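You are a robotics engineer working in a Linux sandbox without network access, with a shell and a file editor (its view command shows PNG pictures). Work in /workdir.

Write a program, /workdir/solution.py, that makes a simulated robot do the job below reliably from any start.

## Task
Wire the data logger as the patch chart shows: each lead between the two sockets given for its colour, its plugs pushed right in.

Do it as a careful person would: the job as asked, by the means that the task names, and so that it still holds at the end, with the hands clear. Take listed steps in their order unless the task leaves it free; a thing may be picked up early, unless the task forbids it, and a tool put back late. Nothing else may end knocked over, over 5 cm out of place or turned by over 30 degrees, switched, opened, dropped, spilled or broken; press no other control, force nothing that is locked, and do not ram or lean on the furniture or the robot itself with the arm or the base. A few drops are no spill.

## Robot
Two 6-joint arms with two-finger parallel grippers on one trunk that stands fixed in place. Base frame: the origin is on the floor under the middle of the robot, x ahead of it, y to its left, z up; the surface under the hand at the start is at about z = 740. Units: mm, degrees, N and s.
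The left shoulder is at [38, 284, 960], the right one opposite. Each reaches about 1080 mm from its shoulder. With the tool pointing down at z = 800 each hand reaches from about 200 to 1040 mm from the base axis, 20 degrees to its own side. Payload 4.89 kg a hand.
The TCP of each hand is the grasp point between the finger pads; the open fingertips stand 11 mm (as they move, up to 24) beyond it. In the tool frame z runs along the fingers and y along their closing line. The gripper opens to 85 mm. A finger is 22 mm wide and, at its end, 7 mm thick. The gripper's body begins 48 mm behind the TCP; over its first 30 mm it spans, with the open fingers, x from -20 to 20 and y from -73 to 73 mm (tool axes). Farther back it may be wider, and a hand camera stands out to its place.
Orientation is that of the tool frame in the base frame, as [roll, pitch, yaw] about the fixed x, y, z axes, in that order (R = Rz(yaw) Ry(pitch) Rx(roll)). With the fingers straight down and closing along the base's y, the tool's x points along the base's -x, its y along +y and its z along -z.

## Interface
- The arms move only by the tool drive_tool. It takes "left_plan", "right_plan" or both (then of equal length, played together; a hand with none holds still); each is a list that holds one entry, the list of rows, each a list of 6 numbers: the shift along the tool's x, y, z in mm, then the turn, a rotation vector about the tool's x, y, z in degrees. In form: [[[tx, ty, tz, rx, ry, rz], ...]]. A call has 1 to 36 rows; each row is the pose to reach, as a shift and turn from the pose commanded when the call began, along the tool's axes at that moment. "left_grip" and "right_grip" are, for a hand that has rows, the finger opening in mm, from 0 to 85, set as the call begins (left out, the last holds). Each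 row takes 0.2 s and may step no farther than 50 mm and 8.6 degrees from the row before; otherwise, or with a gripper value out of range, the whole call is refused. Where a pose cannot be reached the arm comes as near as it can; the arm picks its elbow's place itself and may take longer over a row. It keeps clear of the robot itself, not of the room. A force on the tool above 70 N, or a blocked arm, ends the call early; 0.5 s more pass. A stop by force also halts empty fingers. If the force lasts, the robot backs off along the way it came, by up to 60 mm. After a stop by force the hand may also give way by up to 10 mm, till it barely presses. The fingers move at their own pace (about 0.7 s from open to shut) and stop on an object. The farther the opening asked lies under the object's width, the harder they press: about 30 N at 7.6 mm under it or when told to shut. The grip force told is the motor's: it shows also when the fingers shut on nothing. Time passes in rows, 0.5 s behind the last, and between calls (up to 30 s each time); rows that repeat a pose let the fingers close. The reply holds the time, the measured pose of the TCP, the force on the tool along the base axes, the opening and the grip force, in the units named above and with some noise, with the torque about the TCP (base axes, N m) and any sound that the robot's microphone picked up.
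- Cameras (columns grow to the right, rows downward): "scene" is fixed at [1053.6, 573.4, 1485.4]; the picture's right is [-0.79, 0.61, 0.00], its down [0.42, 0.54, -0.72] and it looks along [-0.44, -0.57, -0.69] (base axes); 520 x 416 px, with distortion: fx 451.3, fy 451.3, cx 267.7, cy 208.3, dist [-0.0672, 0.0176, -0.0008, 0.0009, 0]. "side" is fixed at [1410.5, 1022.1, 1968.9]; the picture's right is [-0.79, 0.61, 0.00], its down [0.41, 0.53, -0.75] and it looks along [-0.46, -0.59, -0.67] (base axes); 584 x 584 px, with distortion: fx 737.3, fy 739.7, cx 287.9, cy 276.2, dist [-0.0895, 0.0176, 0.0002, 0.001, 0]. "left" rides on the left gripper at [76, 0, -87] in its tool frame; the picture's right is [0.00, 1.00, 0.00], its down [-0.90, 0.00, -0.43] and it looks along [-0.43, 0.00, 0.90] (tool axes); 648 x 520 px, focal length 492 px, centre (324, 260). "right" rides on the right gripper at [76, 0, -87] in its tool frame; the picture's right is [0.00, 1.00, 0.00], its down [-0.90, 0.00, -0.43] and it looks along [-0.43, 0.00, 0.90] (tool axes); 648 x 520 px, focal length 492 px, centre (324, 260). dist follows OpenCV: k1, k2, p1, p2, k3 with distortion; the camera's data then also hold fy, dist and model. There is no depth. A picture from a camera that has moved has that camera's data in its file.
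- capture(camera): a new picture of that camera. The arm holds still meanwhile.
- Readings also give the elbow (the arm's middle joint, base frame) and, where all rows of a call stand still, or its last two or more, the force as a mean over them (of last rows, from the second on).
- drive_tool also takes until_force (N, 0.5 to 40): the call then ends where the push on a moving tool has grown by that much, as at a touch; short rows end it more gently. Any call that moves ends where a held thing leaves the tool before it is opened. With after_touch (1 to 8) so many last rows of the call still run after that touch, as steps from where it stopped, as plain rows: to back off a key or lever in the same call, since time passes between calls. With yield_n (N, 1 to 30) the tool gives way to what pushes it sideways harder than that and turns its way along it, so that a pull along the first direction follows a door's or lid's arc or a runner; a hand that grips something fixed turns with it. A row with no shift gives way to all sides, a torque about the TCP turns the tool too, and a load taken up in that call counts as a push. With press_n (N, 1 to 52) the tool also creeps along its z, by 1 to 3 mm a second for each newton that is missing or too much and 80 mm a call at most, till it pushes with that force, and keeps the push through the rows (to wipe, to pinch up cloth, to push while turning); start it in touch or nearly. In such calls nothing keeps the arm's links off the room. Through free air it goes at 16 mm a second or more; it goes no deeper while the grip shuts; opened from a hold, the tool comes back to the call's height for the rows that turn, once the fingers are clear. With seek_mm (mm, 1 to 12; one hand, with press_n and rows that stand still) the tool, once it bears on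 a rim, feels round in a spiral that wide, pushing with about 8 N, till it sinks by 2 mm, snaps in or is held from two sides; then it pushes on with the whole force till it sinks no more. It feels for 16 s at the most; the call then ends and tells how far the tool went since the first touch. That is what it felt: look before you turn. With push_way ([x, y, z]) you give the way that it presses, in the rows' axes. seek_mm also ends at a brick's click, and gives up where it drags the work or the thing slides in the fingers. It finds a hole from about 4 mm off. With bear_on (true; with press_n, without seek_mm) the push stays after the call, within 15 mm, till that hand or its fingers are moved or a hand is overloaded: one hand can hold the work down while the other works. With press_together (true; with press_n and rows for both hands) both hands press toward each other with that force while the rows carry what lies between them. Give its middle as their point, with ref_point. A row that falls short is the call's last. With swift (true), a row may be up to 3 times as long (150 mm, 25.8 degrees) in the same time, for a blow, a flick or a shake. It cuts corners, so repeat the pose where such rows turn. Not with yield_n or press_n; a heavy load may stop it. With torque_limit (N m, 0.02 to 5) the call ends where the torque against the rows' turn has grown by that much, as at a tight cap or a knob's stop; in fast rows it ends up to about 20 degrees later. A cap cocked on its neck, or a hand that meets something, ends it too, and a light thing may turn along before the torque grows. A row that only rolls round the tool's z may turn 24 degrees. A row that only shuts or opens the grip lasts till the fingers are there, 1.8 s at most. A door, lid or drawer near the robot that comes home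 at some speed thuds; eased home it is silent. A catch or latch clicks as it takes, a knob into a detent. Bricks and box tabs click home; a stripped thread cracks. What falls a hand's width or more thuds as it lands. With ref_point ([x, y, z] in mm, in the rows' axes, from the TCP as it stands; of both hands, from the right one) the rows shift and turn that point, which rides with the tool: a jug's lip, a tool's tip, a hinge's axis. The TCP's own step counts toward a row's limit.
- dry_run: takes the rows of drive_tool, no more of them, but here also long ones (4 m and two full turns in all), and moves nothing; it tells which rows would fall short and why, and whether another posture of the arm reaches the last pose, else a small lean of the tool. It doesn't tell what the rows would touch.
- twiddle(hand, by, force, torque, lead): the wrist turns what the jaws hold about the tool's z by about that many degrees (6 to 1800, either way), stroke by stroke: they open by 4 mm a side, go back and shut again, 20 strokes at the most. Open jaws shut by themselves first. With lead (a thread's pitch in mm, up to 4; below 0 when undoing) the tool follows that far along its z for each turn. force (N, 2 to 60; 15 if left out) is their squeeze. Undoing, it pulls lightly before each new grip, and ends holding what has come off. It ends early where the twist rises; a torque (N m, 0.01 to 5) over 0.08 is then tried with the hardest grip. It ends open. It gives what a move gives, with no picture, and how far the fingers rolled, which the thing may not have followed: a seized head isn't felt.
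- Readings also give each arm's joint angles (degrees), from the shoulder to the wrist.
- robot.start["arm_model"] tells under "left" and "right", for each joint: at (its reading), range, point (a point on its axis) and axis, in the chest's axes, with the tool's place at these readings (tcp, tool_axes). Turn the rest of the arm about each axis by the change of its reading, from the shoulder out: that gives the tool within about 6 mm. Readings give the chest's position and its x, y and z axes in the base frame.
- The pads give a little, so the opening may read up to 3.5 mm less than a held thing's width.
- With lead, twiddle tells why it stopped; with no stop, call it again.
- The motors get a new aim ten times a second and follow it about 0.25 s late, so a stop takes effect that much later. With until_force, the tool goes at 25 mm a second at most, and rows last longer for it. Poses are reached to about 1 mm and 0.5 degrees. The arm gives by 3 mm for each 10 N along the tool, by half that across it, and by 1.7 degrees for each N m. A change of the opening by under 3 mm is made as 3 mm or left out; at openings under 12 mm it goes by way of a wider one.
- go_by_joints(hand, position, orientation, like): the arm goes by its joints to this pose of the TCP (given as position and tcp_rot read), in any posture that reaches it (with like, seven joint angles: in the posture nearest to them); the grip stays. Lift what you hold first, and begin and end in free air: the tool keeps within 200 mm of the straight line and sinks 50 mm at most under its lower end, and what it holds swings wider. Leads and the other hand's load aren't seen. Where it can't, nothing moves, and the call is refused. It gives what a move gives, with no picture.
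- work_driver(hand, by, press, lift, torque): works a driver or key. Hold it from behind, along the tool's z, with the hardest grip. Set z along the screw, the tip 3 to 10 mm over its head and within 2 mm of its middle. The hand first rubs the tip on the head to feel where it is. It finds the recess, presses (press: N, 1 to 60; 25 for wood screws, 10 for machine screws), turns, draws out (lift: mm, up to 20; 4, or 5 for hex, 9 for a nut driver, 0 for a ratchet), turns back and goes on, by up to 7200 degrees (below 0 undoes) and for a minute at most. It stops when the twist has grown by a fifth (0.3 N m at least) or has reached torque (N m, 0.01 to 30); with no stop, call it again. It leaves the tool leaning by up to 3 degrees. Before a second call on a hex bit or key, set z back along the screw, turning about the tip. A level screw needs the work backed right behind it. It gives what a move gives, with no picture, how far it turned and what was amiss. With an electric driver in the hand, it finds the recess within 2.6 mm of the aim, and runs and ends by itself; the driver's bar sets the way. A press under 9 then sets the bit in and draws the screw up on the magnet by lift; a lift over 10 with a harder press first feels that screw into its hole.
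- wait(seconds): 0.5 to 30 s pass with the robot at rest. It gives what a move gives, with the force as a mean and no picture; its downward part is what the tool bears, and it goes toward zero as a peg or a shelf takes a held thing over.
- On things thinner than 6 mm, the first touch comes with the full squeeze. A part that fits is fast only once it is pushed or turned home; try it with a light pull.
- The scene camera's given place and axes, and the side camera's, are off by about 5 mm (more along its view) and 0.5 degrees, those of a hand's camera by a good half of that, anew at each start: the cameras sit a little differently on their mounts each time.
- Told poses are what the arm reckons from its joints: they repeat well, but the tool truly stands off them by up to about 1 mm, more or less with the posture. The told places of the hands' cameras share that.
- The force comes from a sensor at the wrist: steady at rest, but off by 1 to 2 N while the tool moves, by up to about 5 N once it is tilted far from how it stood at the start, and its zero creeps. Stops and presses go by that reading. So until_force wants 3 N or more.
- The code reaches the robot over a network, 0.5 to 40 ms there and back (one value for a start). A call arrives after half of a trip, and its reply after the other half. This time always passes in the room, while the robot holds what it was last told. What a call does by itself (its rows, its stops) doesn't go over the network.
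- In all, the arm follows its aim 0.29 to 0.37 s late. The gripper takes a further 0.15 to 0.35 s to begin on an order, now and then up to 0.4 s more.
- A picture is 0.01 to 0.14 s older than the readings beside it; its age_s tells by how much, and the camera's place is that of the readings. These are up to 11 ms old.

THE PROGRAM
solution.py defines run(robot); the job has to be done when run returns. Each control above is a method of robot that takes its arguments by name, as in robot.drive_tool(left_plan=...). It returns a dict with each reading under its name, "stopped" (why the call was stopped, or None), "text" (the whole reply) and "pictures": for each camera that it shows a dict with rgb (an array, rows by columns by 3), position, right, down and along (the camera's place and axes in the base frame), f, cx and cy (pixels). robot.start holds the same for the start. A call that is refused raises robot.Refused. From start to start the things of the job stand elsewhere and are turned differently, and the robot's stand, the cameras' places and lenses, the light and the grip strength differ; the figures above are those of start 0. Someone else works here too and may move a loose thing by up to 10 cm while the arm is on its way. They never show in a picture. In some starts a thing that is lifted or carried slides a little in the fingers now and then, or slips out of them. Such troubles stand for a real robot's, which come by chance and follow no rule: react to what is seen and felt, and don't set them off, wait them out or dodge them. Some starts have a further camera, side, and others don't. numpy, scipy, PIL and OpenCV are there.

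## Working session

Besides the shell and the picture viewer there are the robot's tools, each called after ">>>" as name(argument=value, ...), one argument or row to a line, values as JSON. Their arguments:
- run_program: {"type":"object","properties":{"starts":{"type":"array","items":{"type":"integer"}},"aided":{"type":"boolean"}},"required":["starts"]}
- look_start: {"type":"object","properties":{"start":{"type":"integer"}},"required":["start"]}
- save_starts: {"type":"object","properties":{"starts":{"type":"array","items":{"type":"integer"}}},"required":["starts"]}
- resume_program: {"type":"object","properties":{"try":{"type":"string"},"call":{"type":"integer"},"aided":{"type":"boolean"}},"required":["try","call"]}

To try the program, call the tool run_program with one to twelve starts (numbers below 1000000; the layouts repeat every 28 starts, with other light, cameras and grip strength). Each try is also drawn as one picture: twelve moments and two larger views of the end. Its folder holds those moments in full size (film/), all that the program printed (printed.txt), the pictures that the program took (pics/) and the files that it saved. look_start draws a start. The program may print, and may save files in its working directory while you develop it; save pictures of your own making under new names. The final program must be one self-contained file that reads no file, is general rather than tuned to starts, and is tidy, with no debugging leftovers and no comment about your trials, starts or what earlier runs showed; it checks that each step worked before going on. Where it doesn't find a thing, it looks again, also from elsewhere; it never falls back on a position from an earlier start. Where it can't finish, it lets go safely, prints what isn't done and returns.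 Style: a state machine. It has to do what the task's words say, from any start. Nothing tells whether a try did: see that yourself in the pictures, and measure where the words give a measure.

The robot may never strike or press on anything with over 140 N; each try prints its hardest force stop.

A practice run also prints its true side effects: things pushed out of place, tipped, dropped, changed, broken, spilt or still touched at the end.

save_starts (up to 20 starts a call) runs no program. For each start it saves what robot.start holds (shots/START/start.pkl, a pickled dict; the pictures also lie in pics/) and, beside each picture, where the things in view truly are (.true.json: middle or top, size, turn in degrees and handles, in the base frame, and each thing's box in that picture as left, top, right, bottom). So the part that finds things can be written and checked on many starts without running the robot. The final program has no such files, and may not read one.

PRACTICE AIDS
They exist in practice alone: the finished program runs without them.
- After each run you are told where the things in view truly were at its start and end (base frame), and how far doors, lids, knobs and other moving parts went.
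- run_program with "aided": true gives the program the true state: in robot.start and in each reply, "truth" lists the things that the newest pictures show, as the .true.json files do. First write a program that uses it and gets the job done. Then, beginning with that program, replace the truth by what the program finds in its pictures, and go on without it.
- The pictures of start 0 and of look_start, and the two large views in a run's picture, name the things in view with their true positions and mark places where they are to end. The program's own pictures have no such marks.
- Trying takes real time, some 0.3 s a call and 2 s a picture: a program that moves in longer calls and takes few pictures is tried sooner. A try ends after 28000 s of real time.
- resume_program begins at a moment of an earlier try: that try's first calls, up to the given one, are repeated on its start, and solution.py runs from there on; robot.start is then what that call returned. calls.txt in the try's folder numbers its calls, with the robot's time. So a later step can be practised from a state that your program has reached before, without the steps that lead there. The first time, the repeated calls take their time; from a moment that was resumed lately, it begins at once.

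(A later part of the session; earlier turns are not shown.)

```bash
cd /workdir && wc -l src/*.py dev/hook.py solution.py && cat src/a_head.py src/f_arm.py
```

```text
   111 src/a_head.py
   111 src/b_view.py
   138 src/c_row.py
   125 src/d_chart.py
   207 src/e_plug.py
   143 src/f_arm.py
   299 src/g_plan.py
   494 src/h_job.py
    66 dev/hook.py
  1694 solution.py
  3388 total
"""Wires the data logger as its patch chart shows.

A hand camera finds the row of sockets and reads the chart by comparing its words with the labels on the boxes.
Then plug after plug is looked for, gripped, measured in the hand, pushed home and checked.
Lengths are in mm, angles in degrees, forces in N; vectors are in the base frame unless their name says otherwise.
"""
import itertools
from collections import Counter
from dataclasses import dataclass, replace
from functools import cache, cached_property

import cv2
import numpy as np
from scipy.optimize import least_squares, linear_sum_assignment
from scipy.spatial.transform import Rotation

UP = np.array([0.0, 0.0, 1.0])
BENCH_Z = 740.0

# The boxes: sockets from left to right as one faces them, the logger's channels, and the sources from the ends inward.
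SOCKET_STEPS = np.cumsum([0, 42, 42, 42, 76, 42, 42, 42, 42, 42, 42, 77, 42, 42], dtype=float)
CHANNELS = range(4, 11)
SOURCES = (0, 1, 2, 3, 13, 12, 11)
SOCKET_HEIGHT, BOX_HEIGHT, BOX_DEPTH, BOX_END = 32.0, 64.0, 50.0, 34.0
RING_RADIUS, HOLE_RADIUS = 9.0, 3.5

# The chart: a drawn lead's length, the step from one to the next, and in these units the card with its stand.
CHART_UNITS = np.array([194.0, 35.0, 0.0])
CHART_CORNERS = np.array([(-0.64, -1.85, 0.0), (1.55, 8.7, 0.0)])

# A plug, along its axis from the front of its body: the pin ahead, the square body and the dark boot behind.
PIN, PIN_RADIUS = 30.0, 3.0
BODY, BODY_HALF, BODY_ROUND = 30.0, 7.0, 3.0
BOOT_END, BOOT_RADII = 40.0, (4.5, 2.8)
CORD, CORD_RADIUS = 340.0, 2.0
HUES = {"red": 0, "orange": 24, "yellow": 52, "green": 135, "blue": 218, "purple": 274}
COLOURS = (*HUES, "grey")

# An arm: the left shoulder from the chest, and the links from there to the TCP.
SHOULDER = np.array([60.0, 420.0, 0.0])
UPPER_ARM, FOREARM, WRIST_OFFSET, WRIST_LINK, TOOL_LENGTH = 425.0, 392.2, 133.3, 99.7, 242.0
LINK_RADIUS = 56.0

# The hand: its camera's place, and the picture's right, down and way ahead as columns, in the tool's axes.
CAMERA_PLACE = np.array([76.5, 0.0, -86.8])
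CAMERA_AXES = np.array([[0.0, -0.903, -0.43], [1.0, 0.0, 0.0], [0.0, -0.43, 0.903]])
CAMERA_TILT = 25.5

# The work: the last look over a plug, the pin's tip at the look before a socket, the opening that lets a plug go.
HOVER, AIM_OUT, AIM_UP, RELEASE = 65.0, 35.0, 22.0, 21.0
TRAVEL_HEIGHT = 115.0

# Out from the boxes: how far the loop of a plugged-in lead reaches, and how far out a plug may be laid.
LOOP_REACH, OUTMOST = 160.0, 275.0

# The gap that counts as pushed right in, and how often a lead is taken up before it is given up.
HOME_GAP, MOST_ATTEMPTS = 1.5, 30


def fingertip(opening):
    """How far the fingertips stand beyond the TCP."""
    return float(np.interp(opening, (0, 14, 28, 45, 65, 85), (24.0, 24.0, 23.5, 22.0, 18.0, 11.0)))


# ---------------------------------------------------------------- geometry

def unit(vector):
    vector = np.asarray(vector, float)
    return vector / np.maximum(np.linalg.norm(vector, axis=-1, keepdims=True), 1e-9)


def length(vector):
    return float(np.linalg.norm(vector))


def turn(axis, degrees):
    return Rotation.from_rotvec(unit(axis) * degrees, degrees=True).as_matrix()


def angle_between(first, second):
    """The angle between two orientations."""
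    return float(np.degrees(Rotation.from_matrix(first.T @ second).magnitude()))


def heading(vector):
    return float(np.degrees(np.arctan2(vector[1], vector[0])))


def direction(degrees):
    """The level unit vector of a heading."""
    radians = np.radians(degrees)
    return np.stack([np.cos(radians), np.sin(radians), 0 * radians], axis=-1)


def wrap(degrees):
    return (degrees + 180.0) % 360.0 - 180.0


def level_axes(forward):
    """Columns: the given direction, its left and its up."""
    forward = unit(forward)
    left = unit(np.cross(UP, forward))
    return np.stack([forward, left, np.cross(forward, left)], axis=-1)


def tool_axes(forward, pitch, roll=0.0):
    """Fingers down and closing across `forward`, camera ahead; then pitched forward and rolled about `forward`."""
    axes = level_axes(forward)
    return axes @ turn([1, 0, 0], roll) @ turn([0, 1, 0], -pitch) @ np.diag([1.0, -1.0, -1.0])




# ---------------------------------------------------------------- the arms

@dataclass
class Pose:
    """The TCP and the tool's axes. Both may be stacks."""
    position: np.ndarray
    axes: np.ndarray

    def shifted(self, step):
        return Pose(self.position + step, self.axes)

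    def place(self, points):
        """Points given in the tool's axes, in the base frame."""
        return self.position[..., None, :] + points @ np.swapaxes(self.axes, -1, -2)

    def pick(self, index):
        return Pose(self.position[index], self.axes[index])

    def toward(self, other, share):
        swing = Rotation.from_matrix(self.axes.T @ other.axes).as_rotvec()
        return Pose(self.position + share * (other.position - self.position),
                    self.axes @ Rotation.from_rotvec(share * swing).as_matrix())

    def held(self, plug):
        """A plug in the tool's axes."""
        return Plug((plug.front - self.position) @ self.axes, self.axes.T @ plug.axes, plug.colour)

    def holding(self, held):
        """A held plug in the base frame."""
        return Plug(self.position + self.axes @ held.front, self.axes @ held.axes, held.colour)


def pose_that_puts(held, front, axes):
    """The pose that brings a held plug's front and axes there."""
    tool = axes @ held.axes.T
    return Pose(front - tool @ held.front, tool)


def viewing_pose(target, distance, way, tilt):
    """The pose whose camera looks at the target, along the heading `way` and tilted from straight down."""
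    axes = tool_axes(direction(way), tilt + CAMERA_TILT)
    return Pose(target - axes @ (distance * CAMERA_AXES[:, 2] + CAMERA_PLACE), axes)


@dataclass
class Posture:
    """An arm's joints from the shoulder to the hand, its spare reach, and the turn and lean of its last joint."""
    joints: np.ndarray
    spare: np.ndarray
    twist: np.ndarray
    lean: np.ndarray


class Arm:
    def __init__(self, robot, name):
        self.robot, self.name, self.side = robot, name, 1 if name == "left" else -1
        self.shoulder = np.array(robot.start["chest position"]) + SHOULDER * [1, self.side, 1]
        self.mount, self.calibrated, self.stopped = np.zeros(6), False, ""
        self.read(robot.start)
        self.aim = self.pose

    def read(self, reply):
        axes = Rotation.from_euler("xyz", reply[f"{self.name}_tcp_rot"], degrees=True).as_matrix()
        self.pose = Pose(np.array(reply[f"{self.name}_position"], float), axes)
        self.force = np.array(reply.get(f"{self.name}_mean force", reply[f"{self.name}_wrist_force"]), float)
        self.width = reply[f"{self.name}_gripper_width"]

    def posture(self, pose):
        along = pose.axes[..., 2]
        hand = pose.position - TOOL_LENGTH * along
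        flat = (hand - self.shoulder) * [1, 1, 0]
        offset = np.arcsin(np.minimum(WRIST_OFFSET / np.linalg.norm(flat, axis=-1, keepdims=True), 1.0))
        ahead = unit(flat) * np.cos(offset) + self.side * np.cross(UP, unit(flat)) * np.sin(offset)
        aside = np.cross(UP, ahead)
        link = unit(np.cross(along, aside))
        wrist = hand - WRIST_LINK * link + self.side * WRIST_OFFSET * aside
        span = np.linalg.norm(wrist - self.shoulder, axis=-1, keepdims=True)
        near = np.minimum((UPPER_ARM ** 2 + span ** 2 - FOREARM ** 2) / (2 * span), UPPER_ARM)
        line = unit(wrist - self.shoulder)
        elbow = self.shoulder + near * line + np.sqrt(UPPER_ARM ** 2 - near ** 2) * np.cross(line, aside)
        joints = np.stack([self.shoulder + 0 * hand, elbow, wrist, hand - WRIST_LINK * link, hand], axis=-2)
        twist = np.degrees(np.arctan2((link * pose.axes[..., 1]).sum(-1), -(link * pose.axes[..., 0]).sum(-1)))
        return Posture(joints, UPPER_ARM + FOREARM - span[..., 0], twist, np.abs((along * aside).sum(-1)))

    def reaches(self, pose, spare=5.0):
        posture = self.posture(pose)
        return ((posture.spare > spare) & (posture.spare < 580) & (np.abs(posture.twist) < 168)
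                & (posture.lean < 0.99) & (posture.joints[..., 2].min(axis=-1) > BENCH_Z + 85))

    def drive(self, poses, grip=None, **options):
        """Plays poses as rows; False if the call was stopped. Afterwards the arm is taken to be at its aim."""
        rows = [[*((pose.position - self.aim.position) @ self.aim.axes),
                 *Rotation.from_matrix(self.aim.axes.T @ pose.axes).as_rotvec(degrees=True)] for pose in poses]
        options[f"{self.name}_plan"] = [np.round(rows, 3).tolist()]
        if grip is not None:
            options[f"{self.name}_grip"] = float(grip)
        reply = self.robot.drive_tool(**options)
        self.read(reply)
        self.aim, self.stopped = self.pose, reply["stopped"] or ""
        return not self.stopped

    def path(self, start, end, pace):
        """Rows between two poses, turning the way that keeps the last joint off its stop."""
        swing = self.posture(start).twist - self.posture(end).twist
        if abs(swing) > 120:
            middle = Pose((start.position + end.position) / 2, turn(UP, swing / 2) @ start.axes)
            return self.path(start, middle, pace) + self.path(middle, end, pace)
        count = int(max(length(end.position - start.position) / pace, angle_between(start.axes, end.axes) / 7)) + 1
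        return [start.toward(end, (index + 1) / count) for index in range(count)]

    def move(self, *stations, pace=40.0, **options):
        """Goes from station to station; False if it was stopped on the way."""
        rows = [row for start, end in zip((self.aim, *stations), stations) for row in self.path(start, end, pace)]
        while rows:
            count = next((index for index, row in enumerate(rows)
                          if index == 34 or angle_between(self.aim.axes, row.axes) > 120), len(rows))
            part, rows = rows[:count], rows[count:]
            if not self.drive(part + part[-1:], **options):
                return False
            if rows:
                rows = self.path(self.aim, rows[0], pace) + rows[1:]
        return True

    def push(self, way, distance, limit):
        """Aims so far along a way that the arm's give makes a force, then lets the force go."""
        end = self.aim.shifted(distance * way)
        if self.move(end, pace=3, until_force=limit):
            self.aim = end
        self.move(self.pose)

    def settle(self, pose):
        """Takes out what a move has left of its way."""
        for _ in range(2):
            if length(self.pose.position - pose.position) > 0.7 or angle_between(self.pose.axes, pose.axes) > 0.6:
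                self.move(pose)

    def grip(self, opening):
        self.drive([self.aim] * 4, grip=opening)

    def look(self):
        return View(self.robot.capture(camera=self.name)["pictures"][self.name], self.mount, self.width)
```

```bash
cd /workdir && cat src/g_plan.py
```

```text
# ---------------------------------------------------------------- planning

@cache
def hand_points(opening):
    """Points on the skin of the hand and its camera, in the tool's axes."""
    half, tip = opening / 2, fingertip(opening)
    sections = np.array([(-200, 45, 45), (-80, 38, 45), (-78, 20, 65 + 0.1 * opening), (-48, 20, 58 + 0.18 * opening),
                         (tip - 54, 16, min(half + 40, 73)), (tip - 46, 14, min(half + 33, 73)),
                         (tip - 37, 11, half + 15), (tip - 8, 11, half + 12.5), (tip, 11, half + 7)])
    points = []
    for z in np.concatenate([np.arange(-200, -80, 30), np.linspace(-80, tip, 18)]):
        thick, wide = (np.interp(z, sections[:, 0], sections[:, column]) for column in (1, 2))
        points += [(x, y, z) for x in (-thick, 0, thick) for y in (-wide, -0.6 * wide, 0.6 * wide, wide)]
    camera = CAMERA_PLACE + np.array(list(itertools.product((-24, 0, 24), repeat=3))) + [0, 0, -12]
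    return np.concatenate([points, camera])


class Workplace:
    """What the arms have to keep clear of: the bench, the boxes, the chart and the plugs that are in."""

    def __init__(self, row):
        self.row, self.card, self.seated = row, None, set()

    def standing(self, gap=0.0):
        """The plugs that are in, drawn out by `gap`."""
        return [Plug(self.row.sockets[socket] - gap * self.row.inward, level_axes(self.row.inward))
                for socket in self.seated]

    def lying(self, view):
        """The loose plugs in a picture."""
        middles = [view.on_level(view.project(plug.at(-BODY / 2)), self.row.bench + BODY_HALF)
                   for plug in self.standing()]
        return [plug for plug in find_plugs(view, self.row)
                if all(length(plug.at(-BODY / 2) - middle) > 14 for middle in middles)]

    def room(self, arm, pose):
        """How far the arm's links stay from the chart."""
        joints = arm.posture(pose).joints
        links = np.linspace(joints[..., :-1, :], joints[..., 1:, :], 10)
        return self.card.distance(links).min(axis=(0, -1)) - LINK_RADIUS if self.card else np.inf

    def fits(self, arm, pose, opening, socket=None, spare=5.0):
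        points = pose.place(hand_points(round(opening)))
        touching = self.row.in_box(points, 1.5) | (points[..., 2] < self.row.bench)
        if self.card:
            touching |= self.card.distance(points) < 25
        along, out = self.row.along(points), self.row.out(points)
        for index in self.seated - {socket}:
            distance = np.hypot(along - SOCKET_STEPS[index], points[..., 2] - self.row.first[2])
            touching |= (distance < np.where(out < BODY + 2, 10.0, 5.0)) & (out < BOOT_END + 4)
        return arm.reaches(pose, spare) & (self.room(arm, pose) > 0) & ~touching.any(axis=-1)

    def seat(self, arm, held, socket, gap=0.0):
        """The axes in which the arm best brings a held plug to within `gap` of home, or None."""
        rolls = np.arange(-20.0, 56.0, 4.0)
        axes = level_axes(self.row.inward) @ Rotation.from_euler("x", rolls[:, None], degrees=True).as_matrix()
        good, spare = np.ones(len(rolls), bool), np.inf
        for out, height in ((gap, 0), (PIN + 3, 0), (PIN + AIM_OUT, AIM_UP)):
            pose = pose_that_puts(held, self.row.sockets[socket] - out * self.row.inward + height * UP, axes)
            good &= self.fits(arm, pose, RELEASE if out == gap else 2 * BODY_HALF, socket)
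            spare = np.minimum(spare, np.minimum(arm.posture(pose).spare, 10 + self.room(arm, pose)))
        costs = np.where(good, np.abs(rolls) + 0.6 * np.maximum(30 - spare, 0), np.inf)
        return axes[costs.argmin()] if good.any() else None


@dataclass(frozen=True)
class Grasp:
    """Where along a lying plug the fingers pinch, how the tool stands to it, and how high the fingertips stay."""
    along: float
    pitch: float
    yaw: float = 0.0
    roll: float = 0.0
    lift: float = 1.3

    @property
    def on_body(self):
        return -BODY < self.along < 0

    @property
    def on_cord(self):
        return self.along < -BOOT_END

    @property
    def skew(self):
        return abs(wrap(2 * self.yaw) / 2)

    @property
    def opening(self):
        return (RELEASE if self.on_body else 14) + 0.36 * self.skew

    @property
    def exact(self):
        """Whether it holds the plug well enough to put it into a socket."""
        return -BODY < self.along < -17 and abs(self.yaw) <= 30 and self.roll == 0 and 15 <= self.pitch <= 40

    def pose(self, plug):
        forward, tip = direction(heading(plug.forward) + self.yaw), fingertip(self.opening)
        axes, slope = tool_axes(forward, self.pitch, self.roll), np.tan(np.radians(self.pitch)) + 1e-6
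        pinch = (min(6 / slope, 22 * np.hypot(1, slope) - 6 * slope) - 6 * slope) / 2
        position = plug.at(self.along) - pinch * forward - axes @ [-11, 0, tip]
        dip = abs(axes[2, 1]) * (self.opening / 2 + 7)
        return Pose(position + (self.lift + dip - BODY_HALF) * UP, axes)

    def held(self, plug):
        """The plug in the tool's axes, once the fingers have turned it straight."""
        axes = turn(UP, self.yaw if abs(self.yaw) < 90 else wrap(self.yaw + 180)) @ plug.axes
        return self.pose(plug).held(Plug(plug.at(self.along) - self.along * axes[:, 0], axes, plug.colour))


def all_grasps(cord):
    """Each grasp with what speaks against it, clutter aside; `cord` holds the places where the cord can be taken."""
    pitches = {30: 0.0, 20: 0.2, 40: 0.3, 50: 0.6, 8: 0.5}
    for (along, cost), pitch, yaw, roll, lift in itertools.product(
            {-21: 0.0, -25: 0.4, -12: 0.3}.items(), pitches, (0, 15, -15, 30, -30, 45, -45, 180, 155, -155),
            (0, 14), (1.3, 5.0)):
        grasp = Grasp(along, pitch, yaw, roll, lift)
        yield grasp, cost + pitches[pitch] + (grasp.skew / 32) ** 2 + roll / 12 + 0.4 * (lift > 2) + abs(yaw) // 90
    for along, pitch, yaw in itertools.product((11, 20, *cord), (8, 20, 30), (0, 20, -20, 180)):
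        grasp = Grasp(along, pitch, yaw, lift=1.3 if along > 0 else 0.2)
        yield grasp, 1.2 + max(-along, 0) / 70 + pitch / 40 + grasp.skew / 30 + abs(yaw) // 90


def trace_cord(view, plug, own, other):
    """Points on the plug's cord, 5 mm apart, as far as it can be followed. `own` and `other` are pictures of cords."""
    bends = np.array([0, 6, -6, 14, -14, 25, -25])
    paths = (plug.at(-BOOT_END) - 3 * UP)[None, None]
    ways, scores = np.array([heading(-plug.forward)]), np.zeros(1)
    for _ in range(36):
        ways = (ways[:, None] + bends).ravel()
        paths = np.repeat(paths, len(bends), axis=0)
        ends = paths[:, -1] + 5 * direction(ways)
        found = np.maximum(view.sample(own, ends), 0.6 * view.sample(other, ends)) * view.shows(ends)
        scores = (scores[:, None] - (bends / 40) ** 2).ravel() + found
        order = np.argsort(-scores)
        distinct = np.unique(np.round(np.column_stack([ends, ways / 8])[order]), axis=0, return_index=True)[1]
        best = order[np.sort(distinct)[:150]]
        paths, ways, scores = np.concatenate([paths, ends[:, None]], axis=1)[best], ways[best], scores[best]
    lost = (np.maximum(view.sample(own, paths[0]), view.sample(other, paths[0])) < 0.25) | ~view.shows(paths[0])
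    gaps = np.flatnonzero(np.convolve(lost, np.ones(4), "valid") > 3.5)
    return paths[0, :max(gaps[0], 2)] if len(gaps) else paths[0]


class Clutter:
    """What a picture shows around a lying plug: its own cord, other plugs, and cords beside or across it."""

    def __init__(self, view, plug, others):
        self.view, self.plug, self.others = view, plug, others
        scale = view.focus / (view.position[2] - plug.front[2])
        disc = cv2.getStructuringElement(cv2.MORPH_ELLIPSE, (2 * round(3.5 * scale) + 1,) * 2)
        ridges = np.clip((cv2.morphologyEx(view.light, cv2.MORPH_TOPHAT, disc) - 0.06) / 0.12, 0, 1)
        own = ridges * (1 - view.vivid) if plug.colour == "grey" else view.painted(plug.colour)
        self.foreign, self.own = (cv2.blur(image, (round(2.5 * scale) | 1,) * 2)
                                  for image in (view.vivid - view.painted(plug.colour), own))
        self.strand = trace_cord(view, plug, self.own, self.foreign)
        rest = np.maximum(view.vivid, 0.7 * ridges) * (1 - self.silhouette(scale))
        self.cords = np.maximum(cv2.blur(rest, (round(2.5 * scale) | 1,) * 2), self.foreign)

    def silhouette(self, scale):
        """1 on the plug and its cord."""
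        mask = np.zeros(self.view.light.shape, np.float32)
        for ends, half in (((0, -BODY), BODY_HALF - 1), ((PIN, -BOOT_END), PIN_RADIUS)):
            corners = np.array(list(itertools.product(ends, (-half, half), (-half, half))), float)
            hull = cv2.convexHull(np.round(self.view.project(self.plug.place(corners))).astype(np.int32))
            cv2.fillConvexPoly(mask, hull, 1.0)
            cv2.polylines(mask, [hull], True, 1.0, round(4 * scale) + 1)
        return cv2.polylines(mask, [np.round(self.view.project(self.strand)).astype(np.int32)], False, 1.0,
                             round(9 * scale))

    @cached_property
    def crossings(self):
        """The places along the plug where a cord lies over it."""
        places = np.arange(-BOOT_END, PIN)
        half = np.where((places > -BODY) & (places < 0), BODY_HALF, PIN_RADIUS)
        on, beside = ([self.plug.place(np.column_stack([places, side * wide, half])) for side in sides]
                      for wide, sides in ((half - 2, (-1, 0, 1)), (half + 5, (-1, 1))))
        nearby = cv2.dilate(self.view.sample(self.cords, np.array(beside)), np.ones((1, 13), np.uint8))
        return places[(self.view.sample(self.foreign, np.array(on)).max(axis=0) > 0.7) | (nearby.min(axis=0) > 0.6)]

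    @cached_property
    def handles(self):
        """For places on the cord, the plug as it would lie if the cord ran straight from there."""
        handles = {}
        for index in range(2, min(len(self.strand) - 2, 24), 2):
            if self.view.sample(self.own, self.strand[index - 1:index + 2]).min() > 0.5:
                along, axes = -BOOT_END - 5 * index, level_axes(self.strand[index - 2] - self.strand[index + 2])
                handles[along] = Plug(self.strand[index] + 3 * UP - along * axes[:, 0], axes, self.plug.colour)
        return handles

    def cord_at(self, points):
        """How surely a cord lies at each of these points."""
        unseen = 0.3 * (~self.view.shows(points) | self.view.hides(points))
        return np.maximum(self.view.sample(self.cords, points), unseen)

    def against(self, grasp, pose):
        """The cost of what the fingers would land on, or shut on besides the plug."""
        tip, half = fingertip(grasp.opening), grasp.opening / 2
        local = np.array([(x, y, tip - back) for x in np.linspace(-11, 11, 7) for back in (0, 4, 9, 16, 24)
                          for y in np.linspace(-1, 1, 15) * (half + (8 if back < 8 else 12.5))])
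        points = pose.place(local)
        heights, between = points[:, 2] - self.plug.front[2] + BODY_HALF, np.abs(local[:, 1]) < half
        cords = self.cord_at(points) * np.where(heights < 4.5, 7.0, np.where(between, 3.0, 1.5)) * (heights < 20)
        crossed = np.any((self.crossings - grasp.along < 12) & (self.crossings - grasp.along > -16))
        return 9 * crossed + 12 * any(other.over(points, 1.0).any() for other in self.others) + cords.max()


@dataclass
class Pick:
    """An arm and a grasp, the plug as the grasp takes it to lie, and whether it can go straight into its socket."""
    arm: Arm
    grasp: Grasp
    plug: Plug
    direct: bool

    @property
    def pose(self):
        return self.grasp.pose(self.plug)


def inserting_arm(place, arms, socket):
    """The first of the arms that can put a plug into this socket, or None."""
    plug = Plug(np.zeros(3), np.eye(3))
    return next((arm for arm in arms for pitch in (30, 20, 40)
                 if place.seat(arm, Grasp(-21, pitch).held(plug), socket) is not None), None)


def choose_pick(place, arms, clutter, socket, inserter, tried):
    """The best way to take a plug up, or None. Without a socket it is only to be moved."""
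    @cache
    def seats(pitch, along, lift):
        return place.seat(inserter, Grasp(along, pitch, lift=lift).held(clutter.plug), socket) is not None

    grasps, costs = zip(*all_grasps(clutter.handles))
    plugs = [clutter.handles.get(grasp.along, clutter.plug) for grasp in grasps]
    poses = [grasp.pose(plug) for grasp, plug in zip(grasps, plugs)]
    stack = Pose(np.array([pose.position for pose in poses]), np.array([pose.axes for pose in poses]))
    options = []
    for arm in arms:
        posture = arm.posture(stack)
        for index in np.flatnonzero(arm.reaches(stack, 3.0) & (arm.side * posture.twist < 75)):
            grasp = grasps[index]
            direct = (socket is not None and arm is inserter and grasp.exact
                      and seats(grasp.pitch, grasp.along, grasp.lift))
            cost = costs[index] + 3.0 * (not direct) + 4.0 * (arm is not arms[0] and not direct)
            cost += max(15 - posture.spare[index], 0) / 10
            cost += sum(1.5 * (abs(old.along - grasp.along) < 6) + 0.5 * (old.pitch == grasp.pitch)
                        + 2.0 * (old == grasp) for old in tried)
            options.append((cost, Pick(arm, grasp, plugs[index], direct), poses[index]))
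    best, least = None, np.inf
    for cost, pick, pose in sorted(options, key=lambda option: option[0]):
        if cost >= least:
            break
        cost += clutter.against(pick.grasp, pose)
        if cost < least and all(place.fits(pick.arm, step, pick.grasp.opening, spare=3.0)
                                for step in (pose, above(pose, HOVER))):
            best, least = pick, cost
    return best


def above(pose, distance):
    """The pose drawn back, between straight up and back along the fingers."""
    return pose.shifted(distance * unit(UP - pose.axes[:, 2]))


def cord_between_fingers(plug, view, grasp):
    """Whether another lead's cord lies on the part of the plug that the fingers hold."""
    top = plug.place(np.array([(x, y, BODY_HALF) for x in np.arange(-12, 13) + grasp.along for y in np.arange(-5, 6)]))
    return np.mean(view.sample(view.vivid - view.painted(plug.colour), top) > 0.8) > 0.12


def choose_rest(place, pick, takers, clutter, anchors):
    """A free place for the picked plug, if possible beyond the leads' loops, where one of the takers gets it well."""
    row, plug = place.row, clutter.plug
    steps = np.array(list(itertools.product(
        np.arange(-152, 153, 8), (70, 100, 130, 160, 190, 212, 230), (0, 15, -15, 35, -35, 65, -65))), float)
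    along = np.clip(row.along(plug.at(-BODY)) + steps[:, :1], -60, SOCKET_STEPS[-1] + 50)
    axes = level_axes(direction(row.yaw + steps[:, 2]))
    rests = Plug(row.point(along, steps[:, 1:2] + BODY, BODY_HALF) + BODY * axes[..., 0], axes, plug.colour)
    poses = pose_that_puts(pick.grasp.held(pick.plug), rests.front + UP, rests.axes)
    swing = np.abs(pick.arm.posture(poses).twist - pick.arm.posture(pick.pose).twist)
    good = place.fits(pick.arm, poses, RELEASE) & (row.out(rests.at(-BOOT_END)) < OUTMOST) & (swing < 170)
    for anchor in anchors:
        good &= np.linalg.norm(rests.at(-BOOT_END) - anchor, axis=1) < CORD - 50

    again = pose_that_puts(Grasp(-21, 20).held(plug), rests.front, rests.axes)
    reached = [taker.reaches(again, 15.0) for taker in takers]
    costs = np.select(reached, 3.0 * np.arange(len(takers)), np.inf) + swing / 200
    costs += np.abs(steps[:, 0]) / 50 + (steps[:, 2] / 50) ** 2 + np.abs(steps[:, 1] - 212) / 100
    costs += 5.0 * (row.out(rests.at(PIN)) < LOOP_REACH + 15)
    for weight, xs, ys in ((3, (-34, -4), (-21, 22)), (2, (-43, 31), (-6, 7))):
        patch = np.array(list(itertools.product(np.arange(*xs, 3), np.arange(*ys, 3), [-4.0])))
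        costs += weight * clutter.cord_at(rests.place(patch)).max(axis=-1)
    spine = np.array([(x, 0, 0) for x in np.arange(-BOOT_END, PIN + 1, 10)])
    for other in clutter.others:
        apart = np.linalg.norm(rests.place(spine)[:, :, None] - other.place(spine), axis=-1).min(axis=(1, 2))
        costs += np.clip(42 - apart, 0, 25) / 3
    costs = np.where(good, costs, np.inf)
    return rests.pick(costs.argmin()) if np.isfinite(costs.min()) else None
```

```bash
cd /workdir && cat src/h_job.py | head -420
```

```text
# ---------------------------------------------------------------- the job

class Job:
    """The state machine: each state is a method that returns the next one, or None at the end.

    A finished lead's loop would bury the loose plugs in front of its sockets, so these are first laid farther out.
    """

    def __init__(self, robot):
        self.arms = Arm(robot, "left"), Arm(robot, "right")
        self.arm, self.place, self.sightings, self.wiring = self.arms[0], None, [], {}
        self.loose, self.tried, self.loose_fits = [], [], set()
        self.attempts, self.searches, self.moves_aside, self.pushes = Counter(), Counter(), Counter(), Counter()
        self.inspections = 0
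        self.plug = self.socket = self.aside = self.clutter = self.pick = self.rest = None
        self.held = self.seat = self.row_here = self.trail = None

    @property
    def row(self):
        return self.place.row

    def sockets_of(self, colour):
        return sorted(socket for socket in self.wiring if self.wiring[socket] == colour)

    def empty_sockets(self, colour):
        return [socket for socket in self.sockets_of(colour) if socket not in self.place.seated]

    def loose_plugs(self, colour):
        return [plug for plug in self.loose if plug.colour == colour]

    # ------------------------------------------------------------ moving and looking

    def raised(self, pose, height):
        return pose.shifted(UP * max(self.row.bench + height - pose.position[2], 0.0))

    def doorstep(self):
        """The pose, well in front of the chart, by which an arm comes to the boxes and leaves them."""
        return Pose(self.row.point(SOCKET_STEPS[-1] - 100, 150, 280), tool_axes(self.row.inward, 10))

    def park(self, arm):
        rest = Pose(np.array([300.0, 330.0 * arm.side, 1250.0]), tool_axes([-1, 0, 0], 0))
        if self.place:
            arm.move(self.raised(arm.pose, TRAVEL_HEIGHT), self.doorstep(), rest)
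        else:
            arm.move(arm.pose.shifted((rest.position - arm.pose.position) * UP), rest)

    def use(self, arm):
        """Changes to this arm; its camera's place is measured on the sockets the first time."""
        if arm is not self.arm:
            self.park(self.arm)
            self.arm = arm
            arm.move(self.doorstep())
        if not arm.calibrated:
            sightings = []
            for along, distance, way, tilt in ((400, 280, 0, 30), (250, 260, 25, 28), (330, 170, 0, 15)):
                view = self.look_at(self.row.point(along, 20, 20), distance, way, tilt)
                sightings += [(view, rings) for rings in [measure_rings(view, self.row, 9.0)] if rings]
            if sightings:
                _, arm.mount = fit_row(sightings, self.row, arm.mount, free_row=False)
            arm.calibrated = True

    def travel(self, pose, opening):
        """Takes the empty hand to a pose, over the boxes and the cords."""
        stations = self.raised(self.arm.pose, TRAVEL_HEIGHT), self.raised(pose, TRAVEL_HEIGHT), pose
        return self.arm.move(*stations, grip=opening)

    def look_at(self, target, distance, way, tilt):
        """A picture of the target from as nearly this side as the arm can reach."""
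        changes = sorted(itertools.product((0, 20, -20, 40, -40, 60, -60), (0, 10, 20), (0, 40, 80, 160)),
                         key=lambda change: abs(change[0]) / 20 + change[1] / 8 + change[2] / 20)
        for swing, lean, nearer in changes:
            aim = target + nearer * unit((self.arm.shoulder - target) * [1, 1, 0])
            pose = viewing_pose(aim, distance, self.row.yaw + way + swing, tilt + lean)
            if self.place.fits(self.arm, pose, 85):
                self.travel(pose, 85)
                break
        return self.arm.look()

    def note_plugs(self, view):
        """The loose plugs in a picture; they replace what was known of that part of the bench."""
        plugs = self.place.lying(view)
        known = plugs + [old for old in self.loose if not in_sight(old, view, self.row)
                         and all(length(old.at(-BODY / 2) - new.at(-BODY / 2)) > 15 for new in plugs)]
        self.loose = [plug for colour in COLOURS
                      for plug in [plug for plug in known if plug.colour == colour][:len(self.empty_sockets(colour))]]
        return plugs

    def guarded(self, *stations, pace=10.0, force=14.0):
        """Moves with a plug in the hand; False if its cord caught on something or the plug was lost."""
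        for index, station in enumerate(stations):
            while not self.arm.move(station, pace=pace, until_force=force):
                if "left the tool" not in self.arm.stopped or self.arm.width < 1.0:
                    return False
        return True

    def pose_at(self, gap, height=0.0):
        """The pose that holds the plug's body this far before the socket."""
        front = self.row_here.sockets[self.socket] - gap * self.row.inward + height * UP
        return pose_that_puts(self.held, front, self.seat)

    def gap(self):
        return self.row_here.out(self.arm.pose.holding(self.held).front)

    def plug_in(self, view, socket):
        """The plug that stands in a socket in this picture, or None."""
        self.row_here = row_nearby(view, self.row)
        home = Plug(self.row_here.sockets[socket], level_axes(self.row.inward), self.wiring[socket])
        plug = best_match(home, view, -np.arange(-1.0, PIN - 4), (-1.5, 0, 1.5), [0], (-30, -15, 0, 15, 30), [0], [0])
        plug = fit_plug(plug, [view], (2, 1, 0.3, 5, 1, 1))
        return plug if likeness(plug, view) > 0.4 and colour_of(plug, view) == plug.colour else None

    # ------------------------------------------------------------ states: getting to know the bench

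    def find_boxes(self):
        self.park(self.arms[1])
        for x, y, way, pitch in ((680, 380, -90, 78), (680, 250, -90, 70), (520, 380, -70, 78), (680, 450, -105, 84)):
            self.arm.move(Pose(np.array([x, y, 1060.0]), tool_axes(direction(way), pitch)), grip=85)
            view = self.arm.look()
            row = find_row(view)
            if row and len(measure_rings(view, row, 9.0)) > 5:
                self.place = Workplace(row)
                self.refine_row(view)
                return self.read_wiring
        return self.finish

    def refine_row(self, view):
        rings = measure_rings(view, self.row, 9.0)
        if rings:
            self.sightings.append((view, rings))
            self.place.row, self.arm.mount = fit_row(self.sightings, self.row, self.arm.mount)

    def read_wiring(self):
        for along, distance, way in ((310, 620, 0), (310, 520, 10), (420, 600, -10), (200, 600, 20)):
            chart_view = self.look_at(self.row.point(along, -170, 110), distance, way, 54)
            self.refine_row(chart_view)
            chart = find_chart(chart_view)
            if chart is None:
                continue
            views = []
            for place, reach, side, tilt in (((80, 40, 10), 280, 35, 28), ((310, 40, 10), 270, 0, 30),
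                                             ((540, 40, 10), 280, -35, 28), ((330, 10, 20), 180, 0, 15)):
                views.append(self.look_at(self.row.point(*place), reach, side + way, tilt))
                self.refine_row(views[-1])
            for view in (chart_view, *views):
                view.remount(self.arm.mount)
            self.arm.calibrated, self.place.card = True, Card(chart_view, chart[0])
            labels = socket_labels(views, self.row)
            self.wiring = labels and read_chart(chart_view, *chart, labels) or {}
            if self.wiring:
                for view in views[:3]:
                    self.note_plugs(view)
                return self.choose
        return self.finish

    # ------------------------------------------------------------ states: choosing the next plug

    def open_leads(self):
        """The far sources come first, since the hand has to lean over their neighbours; a stubborn lead waits."""
        leads = [self.wiring[source] for source in SOURCES if self.empty_sockets(self.wiring[source])]
        return sorted((lead for lead in leads if self.attempts[lead] < MOST_ATTEMPTS),
                      key=lambda lead: self.attempts[lead] // 12)

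    def pairs(self, lead):
        """Plugs with their sockets: the cord stays untwisted, and first goes the plug that won't pass over its mate."""
        plugs = sorted(self.loose_plugs(lead), key=lambda plug: self.row.along(plug.at(-BOOT_END)))
        sockets = self.empty_sockets(lead)

        def cost(pair):
            trip = SOCKET_STEPS[pair[1]] - self.row.along(pair[0].at(-BOOT_END))
            return abs(trip) + 1000 * ((trip if pair[1] == sockets[0] else -trip) > 15)

        if len(plugs) < len(sockets):
            return sorted(itertools.product(plugs, sockets), key=cost)[:1]
        return sorted(zip(plugs, sockets), key=cost)

    def in_the_way(self, lead):
        """Plugs of other leads that this lead's cord would come to lie on, with their sockets."""
        span = [*SOCKET_STEPS[self.sockets_of(lead)], *(self.row.along(plug.front) for plug in self.loose_plugs(lead))]
        pairs = [pair for other in self.open_leads() if other != lead and self.moves_aside[other] < 7
                 for pair in self.pairs(other)]
        ends = np.array([(PIN, 0, 0), (-BOOT_END, 0, 0)])
        return sorted((pair for pair in pairs if self.row.out(pair[0].place(ends)).min() < LOOP_REACH
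                       and min(span) - 20 < self.row.along(pair[0].at(-BODY / 2)) < max(span) + 20),
                      key=lambda pair: self.row.along(pair[0].front))

    def unseen(self):
        """The leads with a loose plug whose place isn't known, as long as it is worth looking for it."""
        leads = self.open_leads()
        return [lead for lead in leads if len(self.loose_plugs(lead)) < len(self.empty_sockets(lead))
                and (self.searches[lead] < 3 or lead == leads[0] and not self.loose_plugs(lead))]

    def next_errand(self):
        """The plug to take next, its socket, and whether it is only to be laid aside; or None."""
        lead = self.open_leads()[0]
        errands = [(*pair, True) for pair in self.in_the_way(lead)] + [(*pair, False) for pair in self.pairs(lead)]
        return errands[0] if errands else None

    def choose(self):
        if not self.open_leads():
            return self.inspect
        if self.unseen():
            return self.search
        self.plug, self.socket, self.aside = self.next_errand()
        (self.moves_aside if self.aside else self.attempts)[self.plug.colour] += 1
        return self.study

    def search(self):
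        """Looks over the bench for a lead's plugs, from its sockets outward, each time from another side."""
        self.use(self.arms[0])
        lead = self.unseen()[0]
        way, tilt = ((0, 10), (25, 22), (-25, 5), (-45, 22))[self.searches[lead] % 4]
        self.searches[lead] += 1
        known = [self.row.along(plug.front) for plug in self.loose_plugs(lead)]
        middle = np.mean(known or SOCKET_STEPS[self.sockets_of(lead)])
        for aside, out in ((0, 160), (-190, 160), (190, 160), (0, 60), (-380, 160), (380, 160), (0, 270)):
            if -130 < middle + aside < SOCKET_STEPS[-1] + 160:
                self.note_plugs(self.look_at(self.row.point(middle + aside, out, 0), 290, way, tilt))
            if len(self.loose_plugs(lead)) == len(self.empty_sockets(lead)):
                return self.choose
        self.attempts[lead] += 4 * (lead == self.open_leads()[0])
        return self.choose

    def study(self):
        """Looks closely at the plug and what lies around it, and decides how to take it and where to."""
        self.use(self.arms[0])
        colour, middle = self.plug.colour, self.plug.at(-BODY / 2)
        tried = [grasp for place, grasp in self.tried if length(place - middle) < 10]
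        way, tilt = ((0, 5), (25, 12), (-25, 0))[(len(tried) + self.searches[colour]) % 3]
        view = self.look_at(self.plug.at(-BOOT_END), 230, way, tilt)
        plugs = self.note_plugs(view)
        errand = self.open_leads() and not self.unseen() and self.next_errand()
        if not errand or not any(errand[0] is plug for plug in plugs) or length(errand[0].front - middle) > 75:
            return self.choose
        self.plug, self.socket, self.aside = errand

        others = [plug for plug in self.loose + plugs if plug is not self.plug]
        self.clutter = Clutter(view, self.plug, others + self.place.standing() + self.place.standing(20.0))
        inserter = inserting_arm(self.place, self.arms, self.socket)
        socket = None if self.aside or inserter is None else self.socket
        self.pick = choose_pick(self.place, self.arms, self.clutter, socket, inserter, tried)
        if self.pick is None or (inserter is None and not self.aside):
            return self.choose

        self.rest = self.pick.plug
        if not self.pick.direct:
            view = self.look_at(self.row.point(self.row.along(self.plug.front), 175, 0), 300, 0, 0)
            seated = [self.row.sockets[socket] - BOOT_END * self.row.inward
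                      for socket in self.sockets_of(self.plug.colour) if socket in self.place.seated]
            takers = [arm for arm in (inserter, self.arms[0]) if arm]
            self.rest = choose_rest(self.place, self.pick, takers, Clutter(view, self.plug, others), seated)
            if self.rest is None:
                self.tried.append((middle, self.pick.grasp))
                return self.choose
        self.use(self.pick.arm)
        return self.approach

    # ------------------------------------------------------------ states: picking a plug up and laying it down

    def approach(self):
        """A last look from just above tells whether the plug still lies there."""
        pick = self.pick
        self.tried.append((self.plug.at(-BODY / 2), pick.grasp))
        self.travel(above(pick.pose, HOVER), pick.grasp.opening)
        if pick.grasp.on_cord:
            return self.grip
        view = self.arm.look()
        plug = best_match(pick.plug, view, np.arange(-6, 7, 2), np.arange(-4.5, 5, 1.5), [0], [0], (0, 6), (-5, 0, 5))
        pick.plug = fit_plug(plug, [view], (3, 3, 0.5, 0.1, 2, 6))
        if likeness(pick.plug, view) < 0.42 or colour_of(pick.plug, view) != plug.colour:
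            return self.choose
        return self.grip

    def grip(self):
        arm, pick, grasp = self.arm, self.pick, self.pick.grasp
        level = Plug(pick.plug.front * [1, 1, 0] + (self.row.bench + BODY_HALF) * UP,
                     level_axes(pick.plug.forward * [1, 1, 0]), pick.plug.colour)
        pose = grasp.pose(level)
        arm.move(above(pose, 40))
        landed = arm.move(pose, pace=5, until_force=6)
        if arm.pose.position[2] - pose.position[2] > 4:
            return self.let_go
        if not landed:
            arm.move(arm.pose.shifted(0.4 * UP))
        arm.grip(0)
        narrowest, widest = (12.5, 19.0) if grasp.on_body else (1.8, 9.5)
        if not narrowest < arm.width < widest:
            return self.let_go
        self.held = arm.pose.held(pose.holding(grasp.held(level)))
        if grasp.on_body:
            view, expected = arm.look(), arm.pose.holding(self.held)
            plug = best_match(expected, view, np.arange(-5, 5.1), (-1, 0, 1), [0], [0], (0, 6), (-2, 0, 2))
            plug = fit_plug(plug, [view], (3, 1.5, 0.8, 0.1, 2.5, 2), expected)
            if cord_between_fingers(plug, view, grasp) or (pick.direct and arm.width > 15.2):
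                return self.let_go
            self.held = arm.pose.held(plug)
        self.loose = [plug for plug in self.loose if plug is not self.plug]
        return self.lift

    def lift(self):
        """Draws the plug out from under the cords that lie on it, then raises it."""
        arm, pick = self.arm, self.pick
        ahead = self.clutter.crossings[self.clutter.crossings > pick.grasp.along]
        pose = arm.pose.shifted(1.5 * UP)
        if len(ahead):
            room = OUTMOST + 40 - self.row.out(self.plug.at(-BOOT_END))
            pose = pose.shifted(-min(PIN + 12 - ahead.min(), max(room, 0.0)) * pick.plug.forward)
        if not self.guarded(pose, pose.shifted(30 * UP)):
            return self.put_down
        return self.carry if pick.direct else self.shift

    def shift(self):
        """Takes the plug over its resting place, so that it comes down backward and lies straight."""
        over = pose_that_puts(self.held, self.rest.front + 35 * UP + 12 * self.rest.forward, self.rest.axes)
        if self.guarded(over):
            self.guarded(pose_that_puts(self.held, self.rest.front + 6 * UP, self.rest.axes))
        return self.put_down

    def put_down(self):
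        """Lowers the plug onto the bench where it is."""
        plug = self.arm.pose.holding(self.held)
        front = plug.front * [1, 1, 0] + (self.row.bench + BODY_HALF + 0.5) * UP
        self.plug = Plug(front, level_axes(plug.forward * [1, 1, 0]), plug.colour)
        self.guarded(self.arm.pose.shifted(front - plug.front), pace=5, force=6)
        self.loose.insert(0, self.plug)
        self.let_go()
        self.note_plugs(self.look_at(self.plug.at(-BODY), 260, 0, 5))
        return self.choose

    def let_go(self):
        if self.arm.width < self.pick.grasp.opening - 2:
            self.arm.grip(self.pick.grasp.opening)
        self.retreat(above(self.arm.pose, HOVER))
        return self.choose

    def retreat(self, *stations):
        """Takes the open hand away; where a cord has caught on it, the hand slips out forward and straight up."""
        arm = self.arm
        for side in (0, 25, -25):
            if arm.move(*stations, pace=8, until_force=10):
                return
            slack = Pose(arm.pose.position - 10 * UP + side * self.row.rightward, tool_axes(self.row.inward, -10))
            arm.move(slack, pace=8, until_force=14)
            stations = [self.raised(arm.pose, TRAVEL_HEIGHT + 30)]

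    # ------------------------------------------------------------ states: putting it in

    def carry(self):
        """Goes inward before it goes along the row, which keeps the cord off the plugs that wait farther out."""
        arm, row = self.arm, self.row
        self.row_here, self.seat = row, self.place.seat(arm, self.held, self.socket)
        self.trail = [arm.pose]
        if self.seat is None:
            return self.take_back
        plug, over = arm.pose.holding(self.held), self.pose_at(PIN + AIM_OUT, 45)
        height = 85.0 if len(self.empty_sockets(plug.colour)) == 1 else 130.0
        inward = pose_that_puts(self.held, row.point(row.along(plug.front), min(row.out(plug.front), 110), height),
                                plug.axes)
        for station in (inward if arm.reaches(inward) else self.raised(arm.pose, 100), over):
            if not self.guarded(station):
                return self.take_back
            self.trail.append(station)
        return self.aim if self.guarded(self.pose_at(PIN + AIM_OUT, AIM_UP)) else self.take_back

    def take_back(self):
        """Brings the plug back the way it came."""
        if self.arm.width < BODY_HALF:
            return self.let_go
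        self.guarded(*reversed(self.trail))
        return self.put_down

    def aim(self):
        """Measures the socket and the held plug in one picture."""
        arm = self.arm
        view, expected = arm.look(), arm.pose.holding(self.held)
        self.row_here = row_nearby(view, self.row)
        plug = best_match(expected, view, np.arange(-8, 8.1), [0], (-4, -2, 0, 2, 4), [0], (-10, 0, 10), [0])
        plug = fit_plug(plug, [view], (3, 1, 1.0, 0.1, 2.5, 1.5), expected)
        if arm.width < BODY_HALF or likeness(plug, view) < 0.35:
            return self.take_back
        self.held = arm.pose.held(plug)
        self.seat = self.place.seat(arm, self.held, self.socket)
        return self.take_back if self.seat is None else self.enter

    def enter(self):
        """Brings the pin into the hole, and feels for the hole where the pin meets the rim."""
        arm, gate = self.arm, self.pose_at(PIN + 3)
        if not arm.move(self.pose_at(PIN + 10, 4), gate, pace=6, until_force=10):
            return self.withdraw
        arm.settle(gate)
        arm.move(self.pose_at(PIN - 16), pace=3, until_force=9)
        if self.gap() > PIN - 8:
            arm.move(arm.pose.shifted((self.gap() - PIN - 1.5) * self.row.inward))
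            arm.drive([arm.aim] * 2, press_n=14, seek_mm=6, push_way=list(self.row.inward @ arm.aim.axes))
        return self.withdraw if self.gap() > PIN - 8 else self.push

    def withdraw(self):
        self.arm.move(self.arm.pose.shifted(min(self.gap() - PIN - 15, 0) * self.row.inward), pace=8)
        return self.take_back

    def push(self):
        for past in (11, 15):
            self.arm.push(self.row.inward, self.gap() + past, 3.2 * past)
            if self.gap() < 1.0:
                break
        return self.check

    def check(self):
        """Lets go and looks whether the plug stands in its socket, and how far."""
        arm = self.arm
        arm.grip(RELEASE)
        self.retreat(arm.pose.shifted(12 * UP - 4 * self.row.inward), arm.pose.shifted(45 * UP - 35 * self.row.inward))
        self.plug = self.plug_in(arm.look(), self.socket) or self.second_look(self.socket)
        if self.plug is None:
            self.place.seated.discard(self.socket)
            return self.choose
        self.place.seated.add(self.socket)
        return self.judge()
```

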